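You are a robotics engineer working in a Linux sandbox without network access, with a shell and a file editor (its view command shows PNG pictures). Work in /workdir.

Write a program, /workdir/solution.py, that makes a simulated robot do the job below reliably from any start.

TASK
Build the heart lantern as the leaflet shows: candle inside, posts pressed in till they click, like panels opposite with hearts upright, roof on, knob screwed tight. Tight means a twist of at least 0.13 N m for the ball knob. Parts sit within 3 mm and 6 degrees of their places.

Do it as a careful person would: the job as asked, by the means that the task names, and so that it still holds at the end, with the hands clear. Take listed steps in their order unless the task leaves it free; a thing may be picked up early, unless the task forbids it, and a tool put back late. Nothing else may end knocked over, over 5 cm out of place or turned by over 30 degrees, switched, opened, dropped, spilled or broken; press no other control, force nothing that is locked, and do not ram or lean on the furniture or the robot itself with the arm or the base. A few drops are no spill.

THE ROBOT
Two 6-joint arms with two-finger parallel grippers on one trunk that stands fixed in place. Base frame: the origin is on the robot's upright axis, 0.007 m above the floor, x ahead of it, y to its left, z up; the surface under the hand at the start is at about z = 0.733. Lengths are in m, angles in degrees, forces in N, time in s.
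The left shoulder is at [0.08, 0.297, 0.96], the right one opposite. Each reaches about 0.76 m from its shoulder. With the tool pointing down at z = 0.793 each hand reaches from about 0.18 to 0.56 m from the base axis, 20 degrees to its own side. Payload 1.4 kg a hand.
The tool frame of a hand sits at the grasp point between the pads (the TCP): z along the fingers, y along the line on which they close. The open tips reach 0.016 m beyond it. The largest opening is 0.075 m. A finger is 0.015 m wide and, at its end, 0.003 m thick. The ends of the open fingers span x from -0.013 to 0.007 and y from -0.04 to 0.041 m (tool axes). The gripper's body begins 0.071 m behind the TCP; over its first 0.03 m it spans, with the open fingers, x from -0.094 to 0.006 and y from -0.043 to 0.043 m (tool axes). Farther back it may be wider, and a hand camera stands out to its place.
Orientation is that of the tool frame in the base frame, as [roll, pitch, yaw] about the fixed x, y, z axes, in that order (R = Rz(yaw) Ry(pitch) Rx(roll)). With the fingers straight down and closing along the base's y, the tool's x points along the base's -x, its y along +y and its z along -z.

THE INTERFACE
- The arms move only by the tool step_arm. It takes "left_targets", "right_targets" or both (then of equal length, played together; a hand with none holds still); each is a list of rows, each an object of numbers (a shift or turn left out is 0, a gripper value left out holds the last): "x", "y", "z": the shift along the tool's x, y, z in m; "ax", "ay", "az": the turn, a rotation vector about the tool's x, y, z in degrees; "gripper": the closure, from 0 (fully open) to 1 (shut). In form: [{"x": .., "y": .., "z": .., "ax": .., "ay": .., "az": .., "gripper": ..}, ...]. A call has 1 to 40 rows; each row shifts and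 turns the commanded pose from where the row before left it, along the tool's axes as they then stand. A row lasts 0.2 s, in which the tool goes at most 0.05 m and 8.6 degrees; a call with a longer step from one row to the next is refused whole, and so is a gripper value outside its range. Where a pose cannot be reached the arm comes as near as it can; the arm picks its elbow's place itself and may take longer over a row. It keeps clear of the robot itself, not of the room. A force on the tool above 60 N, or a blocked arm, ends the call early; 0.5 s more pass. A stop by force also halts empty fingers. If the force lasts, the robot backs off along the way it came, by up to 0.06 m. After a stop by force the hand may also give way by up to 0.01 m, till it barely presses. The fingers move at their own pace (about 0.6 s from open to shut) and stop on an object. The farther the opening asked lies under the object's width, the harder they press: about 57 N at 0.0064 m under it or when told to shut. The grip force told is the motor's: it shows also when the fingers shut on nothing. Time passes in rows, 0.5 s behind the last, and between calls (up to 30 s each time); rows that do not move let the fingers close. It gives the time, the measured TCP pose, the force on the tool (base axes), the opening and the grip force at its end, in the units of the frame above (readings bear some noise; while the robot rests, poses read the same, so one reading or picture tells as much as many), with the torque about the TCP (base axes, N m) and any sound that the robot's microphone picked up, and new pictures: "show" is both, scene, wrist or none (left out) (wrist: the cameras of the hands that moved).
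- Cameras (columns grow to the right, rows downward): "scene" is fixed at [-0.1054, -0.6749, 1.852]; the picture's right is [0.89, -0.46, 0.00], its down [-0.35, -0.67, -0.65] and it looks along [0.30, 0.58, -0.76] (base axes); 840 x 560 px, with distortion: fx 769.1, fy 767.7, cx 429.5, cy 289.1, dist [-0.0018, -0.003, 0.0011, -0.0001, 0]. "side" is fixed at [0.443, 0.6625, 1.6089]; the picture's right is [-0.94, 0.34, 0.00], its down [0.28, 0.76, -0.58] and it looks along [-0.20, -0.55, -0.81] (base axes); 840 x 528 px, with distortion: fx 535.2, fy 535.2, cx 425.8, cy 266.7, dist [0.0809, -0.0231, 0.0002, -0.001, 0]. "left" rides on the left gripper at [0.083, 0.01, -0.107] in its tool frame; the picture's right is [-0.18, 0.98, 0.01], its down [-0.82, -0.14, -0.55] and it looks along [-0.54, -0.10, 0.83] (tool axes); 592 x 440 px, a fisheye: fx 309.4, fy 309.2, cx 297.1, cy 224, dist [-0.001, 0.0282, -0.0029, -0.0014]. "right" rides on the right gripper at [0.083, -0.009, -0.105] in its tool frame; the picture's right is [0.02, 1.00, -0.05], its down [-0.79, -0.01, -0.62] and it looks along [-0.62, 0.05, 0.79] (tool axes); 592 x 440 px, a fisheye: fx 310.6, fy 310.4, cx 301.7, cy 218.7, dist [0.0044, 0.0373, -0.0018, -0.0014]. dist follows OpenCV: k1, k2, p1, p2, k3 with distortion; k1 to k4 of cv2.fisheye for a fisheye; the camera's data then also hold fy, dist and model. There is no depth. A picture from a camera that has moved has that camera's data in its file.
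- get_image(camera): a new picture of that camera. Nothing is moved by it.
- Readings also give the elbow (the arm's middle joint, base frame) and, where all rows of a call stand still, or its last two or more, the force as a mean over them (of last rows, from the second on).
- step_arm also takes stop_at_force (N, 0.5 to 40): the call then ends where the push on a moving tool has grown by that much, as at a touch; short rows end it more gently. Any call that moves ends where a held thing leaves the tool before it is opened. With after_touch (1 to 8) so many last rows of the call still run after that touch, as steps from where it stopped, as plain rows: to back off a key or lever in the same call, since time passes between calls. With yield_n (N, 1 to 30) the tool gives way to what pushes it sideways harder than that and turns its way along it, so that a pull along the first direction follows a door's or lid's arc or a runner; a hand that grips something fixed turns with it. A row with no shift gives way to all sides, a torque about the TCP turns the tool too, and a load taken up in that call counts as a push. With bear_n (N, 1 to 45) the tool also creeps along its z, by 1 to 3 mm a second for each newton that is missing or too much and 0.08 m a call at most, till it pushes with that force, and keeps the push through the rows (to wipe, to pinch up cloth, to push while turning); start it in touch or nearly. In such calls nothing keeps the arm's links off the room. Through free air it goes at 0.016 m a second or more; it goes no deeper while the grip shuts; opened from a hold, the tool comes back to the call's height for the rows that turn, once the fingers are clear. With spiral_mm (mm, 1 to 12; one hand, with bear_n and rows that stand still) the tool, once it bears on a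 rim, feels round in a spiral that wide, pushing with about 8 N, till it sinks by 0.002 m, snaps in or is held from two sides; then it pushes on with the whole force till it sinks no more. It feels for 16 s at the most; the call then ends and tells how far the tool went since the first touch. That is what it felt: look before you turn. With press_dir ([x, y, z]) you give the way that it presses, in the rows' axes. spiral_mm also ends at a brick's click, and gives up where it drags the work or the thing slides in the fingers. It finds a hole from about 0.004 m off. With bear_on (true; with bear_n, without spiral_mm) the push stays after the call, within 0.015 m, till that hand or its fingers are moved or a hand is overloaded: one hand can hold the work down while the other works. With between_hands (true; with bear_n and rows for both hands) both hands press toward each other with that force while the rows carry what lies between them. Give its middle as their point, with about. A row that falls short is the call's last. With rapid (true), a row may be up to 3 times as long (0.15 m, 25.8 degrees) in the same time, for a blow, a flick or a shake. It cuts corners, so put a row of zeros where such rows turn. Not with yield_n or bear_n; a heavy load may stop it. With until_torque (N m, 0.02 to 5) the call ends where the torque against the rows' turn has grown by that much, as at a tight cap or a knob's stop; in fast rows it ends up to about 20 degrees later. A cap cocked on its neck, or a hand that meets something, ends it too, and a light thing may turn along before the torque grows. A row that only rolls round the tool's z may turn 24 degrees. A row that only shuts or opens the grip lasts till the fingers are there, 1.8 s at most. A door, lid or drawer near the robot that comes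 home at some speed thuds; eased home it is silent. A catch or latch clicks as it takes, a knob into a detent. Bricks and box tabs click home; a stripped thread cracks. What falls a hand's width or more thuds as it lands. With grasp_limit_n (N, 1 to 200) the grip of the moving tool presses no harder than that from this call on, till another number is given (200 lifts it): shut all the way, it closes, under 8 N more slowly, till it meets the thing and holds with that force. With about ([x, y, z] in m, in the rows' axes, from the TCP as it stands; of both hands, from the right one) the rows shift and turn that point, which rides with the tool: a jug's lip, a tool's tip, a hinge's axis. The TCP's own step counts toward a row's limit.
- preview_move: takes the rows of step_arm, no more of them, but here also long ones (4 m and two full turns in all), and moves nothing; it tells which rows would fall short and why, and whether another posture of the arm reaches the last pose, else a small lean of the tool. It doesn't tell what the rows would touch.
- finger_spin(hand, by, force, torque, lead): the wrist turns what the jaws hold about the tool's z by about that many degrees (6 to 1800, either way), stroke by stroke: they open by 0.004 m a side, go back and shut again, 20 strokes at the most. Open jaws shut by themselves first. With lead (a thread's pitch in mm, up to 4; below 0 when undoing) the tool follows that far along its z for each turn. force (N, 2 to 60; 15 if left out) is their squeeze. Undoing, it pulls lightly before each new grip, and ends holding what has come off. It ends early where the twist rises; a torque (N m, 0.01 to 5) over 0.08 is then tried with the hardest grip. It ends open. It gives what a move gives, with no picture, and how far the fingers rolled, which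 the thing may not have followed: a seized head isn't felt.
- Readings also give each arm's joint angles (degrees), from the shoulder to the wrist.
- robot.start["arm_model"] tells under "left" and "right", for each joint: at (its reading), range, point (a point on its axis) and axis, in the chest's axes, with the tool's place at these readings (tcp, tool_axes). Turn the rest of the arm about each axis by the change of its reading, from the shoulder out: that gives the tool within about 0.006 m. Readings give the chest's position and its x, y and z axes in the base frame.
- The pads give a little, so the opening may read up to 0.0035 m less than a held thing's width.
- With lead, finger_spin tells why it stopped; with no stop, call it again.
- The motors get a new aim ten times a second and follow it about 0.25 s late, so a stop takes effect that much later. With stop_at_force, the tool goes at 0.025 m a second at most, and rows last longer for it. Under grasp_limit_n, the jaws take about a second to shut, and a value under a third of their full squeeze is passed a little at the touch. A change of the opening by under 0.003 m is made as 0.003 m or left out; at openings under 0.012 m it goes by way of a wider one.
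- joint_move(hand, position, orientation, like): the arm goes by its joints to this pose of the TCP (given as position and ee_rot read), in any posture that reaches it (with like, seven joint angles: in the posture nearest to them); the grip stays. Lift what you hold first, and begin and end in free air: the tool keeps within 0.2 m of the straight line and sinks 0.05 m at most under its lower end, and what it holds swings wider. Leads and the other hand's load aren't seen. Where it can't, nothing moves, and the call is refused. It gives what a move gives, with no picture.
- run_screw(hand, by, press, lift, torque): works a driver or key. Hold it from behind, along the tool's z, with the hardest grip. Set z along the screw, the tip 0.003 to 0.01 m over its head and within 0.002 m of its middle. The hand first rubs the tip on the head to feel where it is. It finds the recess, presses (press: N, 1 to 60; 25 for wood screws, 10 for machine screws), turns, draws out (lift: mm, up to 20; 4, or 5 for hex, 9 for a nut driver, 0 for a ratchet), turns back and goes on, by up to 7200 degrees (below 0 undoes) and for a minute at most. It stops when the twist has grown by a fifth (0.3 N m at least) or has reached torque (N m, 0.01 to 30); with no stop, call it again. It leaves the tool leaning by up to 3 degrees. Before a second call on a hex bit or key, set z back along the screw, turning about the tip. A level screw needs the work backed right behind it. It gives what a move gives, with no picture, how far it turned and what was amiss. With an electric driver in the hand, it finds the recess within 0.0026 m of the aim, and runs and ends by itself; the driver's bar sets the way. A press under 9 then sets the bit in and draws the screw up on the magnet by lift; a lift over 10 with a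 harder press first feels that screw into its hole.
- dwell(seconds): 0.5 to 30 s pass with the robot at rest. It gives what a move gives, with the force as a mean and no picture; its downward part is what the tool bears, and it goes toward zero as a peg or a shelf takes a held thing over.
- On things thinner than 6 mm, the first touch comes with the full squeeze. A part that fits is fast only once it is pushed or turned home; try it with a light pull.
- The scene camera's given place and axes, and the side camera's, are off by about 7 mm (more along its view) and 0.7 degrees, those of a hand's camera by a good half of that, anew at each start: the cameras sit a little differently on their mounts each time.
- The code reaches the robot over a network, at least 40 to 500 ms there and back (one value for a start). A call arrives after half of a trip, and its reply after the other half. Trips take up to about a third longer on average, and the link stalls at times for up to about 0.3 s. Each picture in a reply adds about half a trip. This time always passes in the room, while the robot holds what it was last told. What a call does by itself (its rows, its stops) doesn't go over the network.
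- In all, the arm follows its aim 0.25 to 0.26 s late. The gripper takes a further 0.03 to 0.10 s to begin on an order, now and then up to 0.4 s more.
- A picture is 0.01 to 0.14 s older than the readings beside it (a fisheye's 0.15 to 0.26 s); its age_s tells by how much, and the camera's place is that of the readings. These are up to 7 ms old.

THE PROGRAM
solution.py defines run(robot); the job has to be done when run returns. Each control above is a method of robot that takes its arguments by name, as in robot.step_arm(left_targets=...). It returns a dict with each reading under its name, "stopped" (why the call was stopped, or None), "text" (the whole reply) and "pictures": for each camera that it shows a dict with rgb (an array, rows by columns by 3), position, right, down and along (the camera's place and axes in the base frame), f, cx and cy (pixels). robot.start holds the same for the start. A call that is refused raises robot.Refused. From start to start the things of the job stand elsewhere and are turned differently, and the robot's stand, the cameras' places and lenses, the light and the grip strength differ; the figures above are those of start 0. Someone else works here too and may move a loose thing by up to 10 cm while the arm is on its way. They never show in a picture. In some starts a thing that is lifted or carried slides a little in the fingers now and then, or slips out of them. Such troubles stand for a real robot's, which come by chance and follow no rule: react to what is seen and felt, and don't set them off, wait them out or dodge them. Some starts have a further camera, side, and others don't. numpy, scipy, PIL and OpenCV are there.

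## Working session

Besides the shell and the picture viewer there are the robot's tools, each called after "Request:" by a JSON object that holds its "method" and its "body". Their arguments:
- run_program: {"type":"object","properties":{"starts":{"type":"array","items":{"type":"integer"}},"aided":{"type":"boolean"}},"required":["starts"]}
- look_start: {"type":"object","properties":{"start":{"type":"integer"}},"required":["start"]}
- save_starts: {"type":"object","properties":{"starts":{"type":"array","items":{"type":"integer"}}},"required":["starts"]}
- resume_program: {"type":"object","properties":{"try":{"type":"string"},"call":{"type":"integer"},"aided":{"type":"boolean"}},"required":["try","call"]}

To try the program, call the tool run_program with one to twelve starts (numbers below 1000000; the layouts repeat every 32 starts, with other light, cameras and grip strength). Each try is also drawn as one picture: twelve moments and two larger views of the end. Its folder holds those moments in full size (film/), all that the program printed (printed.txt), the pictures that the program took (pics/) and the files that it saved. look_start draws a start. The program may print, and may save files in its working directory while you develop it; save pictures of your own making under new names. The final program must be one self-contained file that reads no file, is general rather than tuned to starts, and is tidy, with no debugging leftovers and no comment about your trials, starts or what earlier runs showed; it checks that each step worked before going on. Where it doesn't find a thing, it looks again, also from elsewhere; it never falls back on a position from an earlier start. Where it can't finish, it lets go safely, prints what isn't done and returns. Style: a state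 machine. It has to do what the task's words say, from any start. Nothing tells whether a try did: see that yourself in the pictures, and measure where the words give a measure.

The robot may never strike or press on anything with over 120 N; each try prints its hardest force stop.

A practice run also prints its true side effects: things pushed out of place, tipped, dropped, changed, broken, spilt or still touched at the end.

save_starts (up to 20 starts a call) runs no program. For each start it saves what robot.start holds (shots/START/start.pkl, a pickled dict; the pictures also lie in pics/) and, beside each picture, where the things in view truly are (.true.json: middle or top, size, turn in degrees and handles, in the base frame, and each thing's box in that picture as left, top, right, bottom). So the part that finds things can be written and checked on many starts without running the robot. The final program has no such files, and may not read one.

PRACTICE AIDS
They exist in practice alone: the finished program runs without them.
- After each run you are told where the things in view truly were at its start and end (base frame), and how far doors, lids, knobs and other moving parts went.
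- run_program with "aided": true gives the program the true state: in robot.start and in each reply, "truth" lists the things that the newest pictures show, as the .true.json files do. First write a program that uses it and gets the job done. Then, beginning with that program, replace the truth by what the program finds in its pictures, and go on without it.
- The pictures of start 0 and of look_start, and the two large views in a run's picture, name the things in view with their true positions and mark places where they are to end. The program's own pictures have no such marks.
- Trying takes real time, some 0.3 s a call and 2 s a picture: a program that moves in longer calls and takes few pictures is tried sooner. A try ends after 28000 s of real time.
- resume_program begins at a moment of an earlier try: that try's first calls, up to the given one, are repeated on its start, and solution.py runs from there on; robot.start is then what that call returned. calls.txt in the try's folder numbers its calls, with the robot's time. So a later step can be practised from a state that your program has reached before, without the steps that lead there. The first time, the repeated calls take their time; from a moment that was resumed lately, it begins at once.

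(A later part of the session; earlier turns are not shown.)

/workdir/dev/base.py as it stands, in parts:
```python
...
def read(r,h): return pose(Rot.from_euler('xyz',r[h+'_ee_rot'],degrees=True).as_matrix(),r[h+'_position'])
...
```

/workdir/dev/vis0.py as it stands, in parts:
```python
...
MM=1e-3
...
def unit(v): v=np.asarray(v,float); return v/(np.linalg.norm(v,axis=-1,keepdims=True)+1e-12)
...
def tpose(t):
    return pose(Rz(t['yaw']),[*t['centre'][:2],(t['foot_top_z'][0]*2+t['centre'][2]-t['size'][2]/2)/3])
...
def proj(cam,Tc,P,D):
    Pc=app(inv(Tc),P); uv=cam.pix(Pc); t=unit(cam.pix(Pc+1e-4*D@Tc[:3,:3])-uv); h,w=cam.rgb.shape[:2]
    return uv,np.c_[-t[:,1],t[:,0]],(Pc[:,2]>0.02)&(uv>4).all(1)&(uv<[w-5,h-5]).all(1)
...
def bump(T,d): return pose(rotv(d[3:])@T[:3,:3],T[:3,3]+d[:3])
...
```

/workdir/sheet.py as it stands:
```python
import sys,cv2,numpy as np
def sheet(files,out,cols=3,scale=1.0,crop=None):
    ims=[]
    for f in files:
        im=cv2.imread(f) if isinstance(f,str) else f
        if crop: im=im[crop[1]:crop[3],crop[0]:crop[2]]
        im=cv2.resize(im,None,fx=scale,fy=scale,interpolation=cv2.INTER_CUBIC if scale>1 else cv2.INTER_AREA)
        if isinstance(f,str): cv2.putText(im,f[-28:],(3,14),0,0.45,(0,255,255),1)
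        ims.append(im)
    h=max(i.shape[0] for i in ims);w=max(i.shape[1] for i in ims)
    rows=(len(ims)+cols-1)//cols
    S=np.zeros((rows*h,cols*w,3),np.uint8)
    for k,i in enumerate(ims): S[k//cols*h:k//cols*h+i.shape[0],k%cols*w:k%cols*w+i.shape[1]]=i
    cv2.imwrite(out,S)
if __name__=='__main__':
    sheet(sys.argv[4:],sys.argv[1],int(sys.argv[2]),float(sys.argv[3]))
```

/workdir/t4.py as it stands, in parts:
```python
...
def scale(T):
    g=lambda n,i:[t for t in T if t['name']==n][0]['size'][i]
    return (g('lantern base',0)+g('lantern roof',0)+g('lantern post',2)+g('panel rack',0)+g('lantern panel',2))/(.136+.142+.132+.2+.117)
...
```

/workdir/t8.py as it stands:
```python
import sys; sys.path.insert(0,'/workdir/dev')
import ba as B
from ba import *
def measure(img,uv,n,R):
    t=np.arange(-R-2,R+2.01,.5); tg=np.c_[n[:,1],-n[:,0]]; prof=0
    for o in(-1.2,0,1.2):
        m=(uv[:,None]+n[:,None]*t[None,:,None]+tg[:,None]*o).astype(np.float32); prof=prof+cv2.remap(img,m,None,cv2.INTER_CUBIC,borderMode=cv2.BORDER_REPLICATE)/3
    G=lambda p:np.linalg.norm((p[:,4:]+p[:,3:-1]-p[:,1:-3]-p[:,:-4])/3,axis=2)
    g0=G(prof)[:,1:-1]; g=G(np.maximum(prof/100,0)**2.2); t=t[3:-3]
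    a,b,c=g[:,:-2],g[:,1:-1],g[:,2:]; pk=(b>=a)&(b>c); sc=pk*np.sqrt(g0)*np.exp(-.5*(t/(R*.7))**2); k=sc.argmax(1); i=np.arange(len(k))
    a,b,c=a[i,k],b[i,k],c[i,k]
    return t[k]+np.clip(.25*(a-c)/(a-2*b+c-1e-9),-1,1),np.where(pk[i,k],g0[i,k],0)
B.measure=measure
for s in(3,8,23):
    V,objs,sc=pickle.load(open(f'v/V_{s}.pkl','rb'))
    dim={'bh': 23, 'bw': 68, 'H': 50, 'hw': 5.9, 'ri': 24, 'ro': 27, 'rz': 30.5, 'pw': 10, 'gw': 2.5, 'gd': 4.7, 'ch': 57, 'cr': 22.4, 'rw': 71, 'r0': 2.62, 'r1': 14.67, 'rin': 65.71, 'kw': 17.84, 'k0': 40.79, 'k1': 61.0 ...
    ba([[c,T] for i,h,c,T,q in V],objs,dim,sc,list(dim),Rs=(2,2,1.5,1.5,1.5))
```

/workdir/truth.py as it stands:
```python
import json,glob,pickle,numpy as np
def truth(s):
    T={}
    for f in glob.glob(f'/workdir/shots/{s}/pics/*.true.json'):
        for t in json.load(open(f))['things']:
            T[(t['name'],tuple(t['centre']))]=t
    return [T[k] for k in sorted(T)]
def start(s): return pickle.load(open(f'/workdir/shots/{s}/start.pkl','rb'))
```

View /workdir/v/a.png

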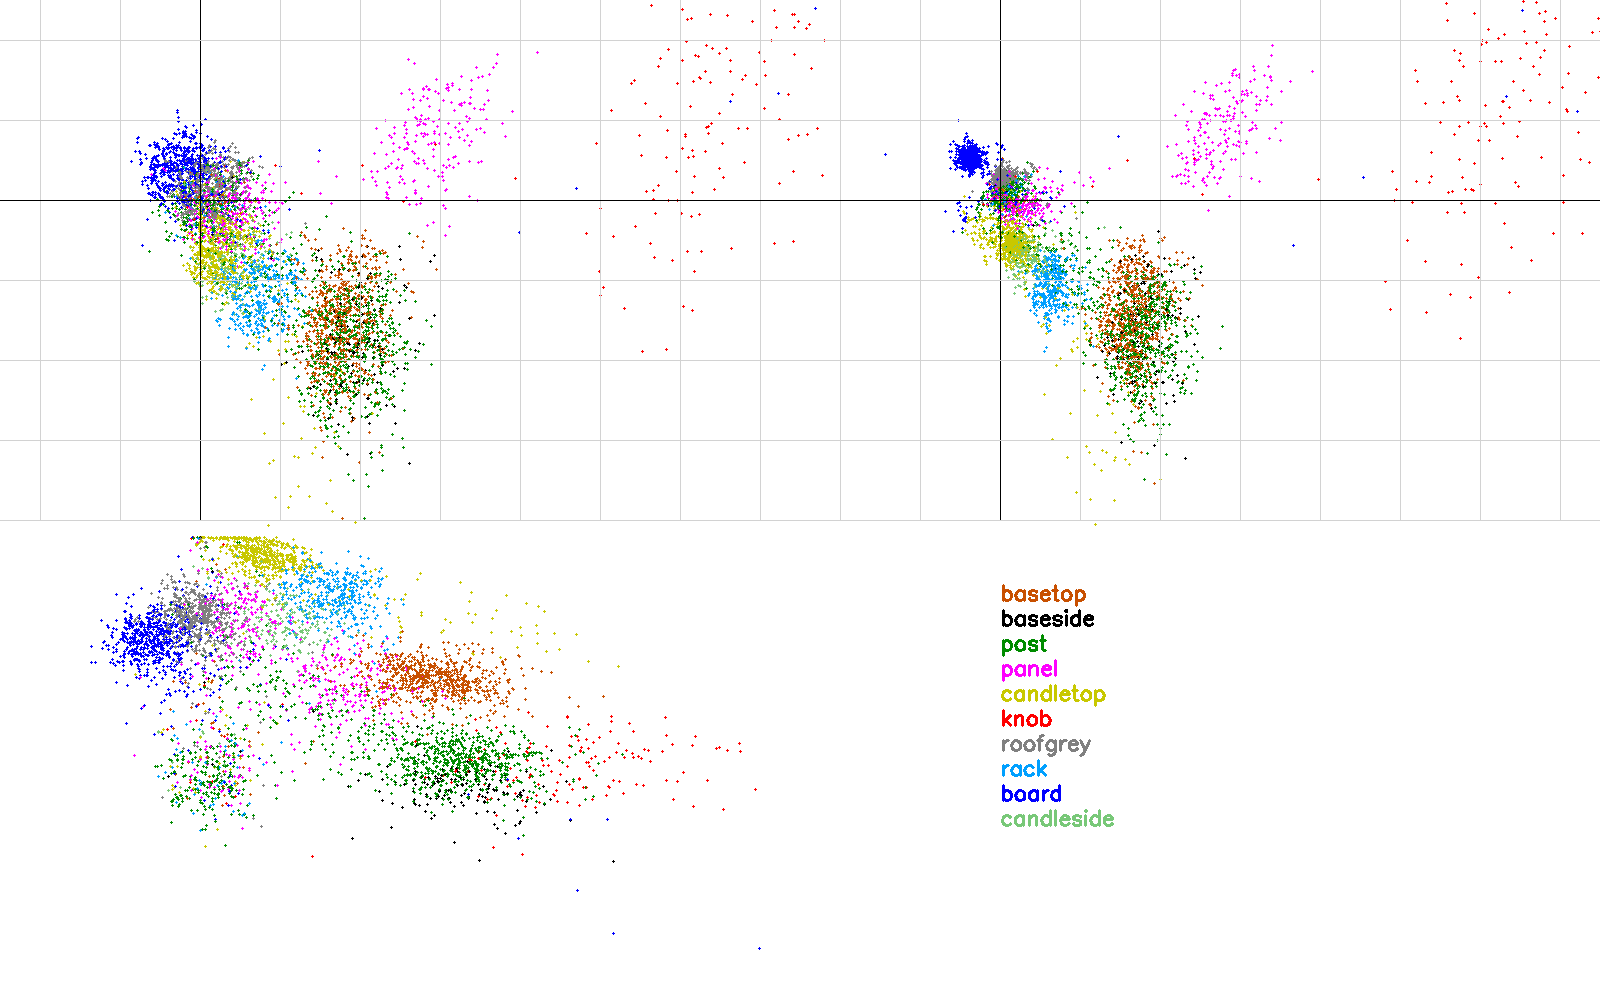

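```bash
cd /workdir
cat > t10.py <<'E'
import sys,os; sys.path.insert(0,'/workdir/dev')
from ba import *
from truth import *
exec(open('t8.py').read().split('B.measure=')[0])
zf=np.array([11,7,2,-4,-10,-16,-22,-28,-34.]); xf=-5-(16-zf)*.69
zo=np.array([12,8,3,-2,-7,-12,-18,-24,-30,-36,-42,-48,-54,-58.]); to=np.interp(-zo,[-16,15,48,62],[2,6,17,19]); 
th=np.r_[xf,to,16,-62]
def model(th,gap):
    P=[];D=[];I=[]
    for k in(1,-1):
        for z,x in zip(zf,th[:9]): P.append([x,k*gap/2,z]);D.append([.57,0,.82]);I.append([1,0,-1])
        for z,t,sl in zip(zo,th[9:23],np.gradient(to,zo)): P.append([6,k*(gap/2+t),z]);D.append([0,k*sl,1]);I.append([0,-k,0])
        P.append([1,k*gap/2+k*.5,th[23]]);D.append([0,1,0]);I.append([0,0,-1])
    return np.array(P)*MM,unit(D),unit(I)
data=[]
for s in sorted(map(int,os.listdir('shots'))):
    d=start(s)
    for h in('left','right'): c=Cam(d['pictures'][h]); data.append([inv(read(d,h))@c.T,[(c,75)]])
for s in(3,6,8,23):
    log=pickle.load(open(f'runs/006_start{s}/log.pkl','rb'))
    for h in('left','right'):
        L=[(Cam(r['pictures'][h]),r[h+'_finger_gap']*1000,read(r,h)) for n,k,r in log if h in r['pictures']]
        data.append([inv(L[0][2])@L[0][0].T,[l[:2] for l in L if l[1]>30]])
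for d in data:
    for c,g in d[1]: c.img=cv2.GaussianBlur(c.rgb.astype(np.float32),(0,0),.6)
    c,g=d[1][0]; P,D,I=model(th,g); L=np.log(cv2.GaussianBlur(c.img,(0,0),1).max(2)+20)
    off=np.mgrid[-9:10,-9:10,-9:10].reshape(3,-1).T*MM
    uv,n,_=proj(c,d[0],P,D); n*=np.sign(((c.pix(app(inv(d[0]),P+I*1e-4))-uv)*n).sum(1))[:,None]
    U=c.pix(app(inv(d[0]),P[None]-off[:,None])); f=lambda u:cv2.remap(L,u.astype(np.float32),None,cv2.INTER_LINEAR)
    sc=np.clip(f(U-3*n)-f(U+3*n),-.5,.5).mean(1); d.append(np.r_[off[sc.argmax()],0,0,0])
for RR in(5,4,3,3,2,2):
    H=np.eye(len(th))*.01;b=np.zeros(len(th)); res=[]
    for d in data:
        T=bump(d[0],d[2]); A=[];B=[];r=[];W=[]
        for c,g in d[1]:
            P,D,I=model(th,g); uv,n,ok=proj(c,T,P,D); t,s=measure(c.img,uv,n,RR); W.append(ok*np.minimum(s/15,1)**2/(1+(t/(RR/4))**2)); r.append(t)
            G=np.stack([((c.pix(app(inv(T),P+e*1e-5))-uv)*n).sum(1)/1e-5 for e in np.eye(3)],1); A.append(-np.c_[G,np.cross(P-T[:3,3],G)])
            B.append(np.stack([((model(th+e,g)[0]-P)*G).sum(1) for e in np.eye(len(th))],1))
        A,B,r,W=map(np.concatenate,(A,B,r,W)); pr=1/np.r_[[.003]*3,[.005]*3]**2*.3; C=np.linalg.inv(A.T@(A*W[:,None])+np.diag(pr)); AB=A.T@(B*W[:,None]); ga=A.T@(W*r)-pr*d[2]
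        H+=B.T@(B*W[:,None])-AB.T@C@AB; b+=B.T@(W*r)-AB.T@C@ga; d[3:]=[C,AB,ga]; res.append(np.median(abs(r)))
    dt=np.linalg.solve(H,b); th+=dt
    for d in data: d[2]=d[2]+d[3]@(d[5]-d[4]@dt)
print(np.percentile(res,[50,90,100])); print(zf,th[:9].round(1)); print(zo,th[9:23].round(1),th[23]); M=np.array([d[2] for d in data])*[1e3,1e3,1e3,57,57,57]; print(M.mean(0),M.std(0),abs(M).max(0)); print(M[-8:].round(2))
E
python3 t10.py
cat > t11.py <<'E'
import sys,os; sys.path.insert(0,'/workdir/dev')
from ba import *
from truth import *
from sheet import sheet
V,objs,sc=pickle.load(open('v/V_23.pkl','rb'))
def orth(c,T,P): return cv2.remap(c.rgb[:,:,::-1].copy(),c.pix(app(inv(T),P)).astype(np.float32),None,cv2.INTER_CUBIC)
def grid(im): im[::40,::3]=(0,255,0); im[::3,::40]=(0,255,0); return im
ims=[]; C=pickle.load(open('v/startcams.pkl','rb'))
z,x=np.mgrid[.12:0:-.00025,-.05:.05:.00025]
from t4 import scale
acc={0:[],1:[]}
for (s,h),(T,q) in C.items():
    if h in('left','right'): continue
    c=Cam(start(s)['pictures'][h]); ps=[tpose(t) for t in truth(s) if t['name']=='lantern panel']; U=min(ps,key=lambda U:np.linalg.norm(U[:3,3]-T[:3,3]))
    if abs(unit(T[:3,3]-U[:3,3])@U[:3,1])>.5:
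        k=np.sign((T[:3,3]-U[:3,3])@U[:3,1]); im=orth(c,T,app(U,np.stack([x,x*0+.002*k,z],-1)*scale(truth(s)))); m=im[30:60,100:300].mean((0,1)); acc[int(m[2]>m[1]*1.35)].append(im)
for k in acc: ims.append(grid(np.median(acc[k],0).astype(np.uint8))); print(len(acc[k]))
y,x=np.mgrid[-.06:.06:.00025,-.11:.11:.00025]; U=[T for n,T in objs if n=='panel rack'][0]
L=[orth(c,T,app(U,np.stack([x,y,x*0+.028],-1)*sc)) for i,h,c,T,q in V if unit(T[:3,3]-U[:3,3])[2]>.85 and h=='left']
ims.append(grid(np.percentile(L,75,axis=0).astype(np.uint8)))
top=np.hstack(ims); ims=[]
x,y=np.mgrid[.3:-.3:-.00125,.52:-.53:-.00125]
for zz in(.87,.893):
    L=[orth(Cam(start(s)['pictures'][h]),T,np.stack([x,y,x*0+zz],-1)).astype(np.float32) for (s,h),(T,q) in C.items() if h=='scene' and s<24]
    ims.append(grid(np.clip(np.sum(L,0)/(np.sum([l>0 for l in L],0)+.1)*2,0,255).astype(np.uint8)))
cv2.imwrite('v/a.png',np.vstack([top[:,:1680],np.hstack(ims)[:,:1680]]))
E
python3 t11.py
```

```text
[0.1331 0.1894 0.2767]
[ 11.   7.   2.  -4. -10. -16. -22. -28. -34.] [ -9.9 -13.4 -17.9 -21.9 -25.8 -29.6 -33.5 -37.4 -41.3]
[ 12.   8.   3.  -2.  -7. -12. -18. -24. -30. -36. -42. -48. -54. -58.] [ 3.1  3.8  4.7  5.5  6.4  7.4  9.7 12.2 14.7 17.2 19.7 22.1 23.2 23.1] 21.450254327453553
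[-0.7914  0.3689 -0.0009 -0.0697 -0.0001  0.0034] [3.6284 2.4409 3.1185 0.19   0.1479 0.1415] [9.0521 5.3185 7.7082 0.5498 0.4639 0.357 ]
[[-3.84  1.37 -3.59  0.08 -0.02  0.32]
 [ 1.36  1.2  -2.65 -0.2  -0.06 -0.36]
 [-1.66  1.28 -4.31  0.23 -0.23  0.07]
 [-2.19  2.8   0.29 -0.19  0.05 -0.16]
 [-4.04 -4.55  1.54  0.03  0.01  0.15]
 [-0.46  4.88 -1.11 -0.3  -0.01  0.01]
 [-6.61  1.56  0.76 -0.02  0.05 -0.15]
 [-1.51 -1.73 -2.01 -0.05  0.23  0.19]]
15
11
```

```bash
cd /workdir && ls && wc -l dev/*.py *.py
```

```text
dev
pics
plotlay.py
runs
sheet.py
shots
solution.py
start0
t1.py
t10.py
t11.py
t2.py
t3.py
t4.py
t5.py
t6.py
t7.py
t8.py
t9.py
truth.py
v
   27 dev/ba.py
   96 dev/base.py
  111 dev/vis0.py
   23 plotlay.py
   16 sheet.py
   28 solution.py
   17 t1.py
   43 t10.py
   26 t11.py
    8 t2.py
   37 t3.py
   23 t4.py
   17 t5.py
   21 t6.py
   17 t7.py
   17 t8.py
   31 t9.py
    8 truth.py
  566 total
```

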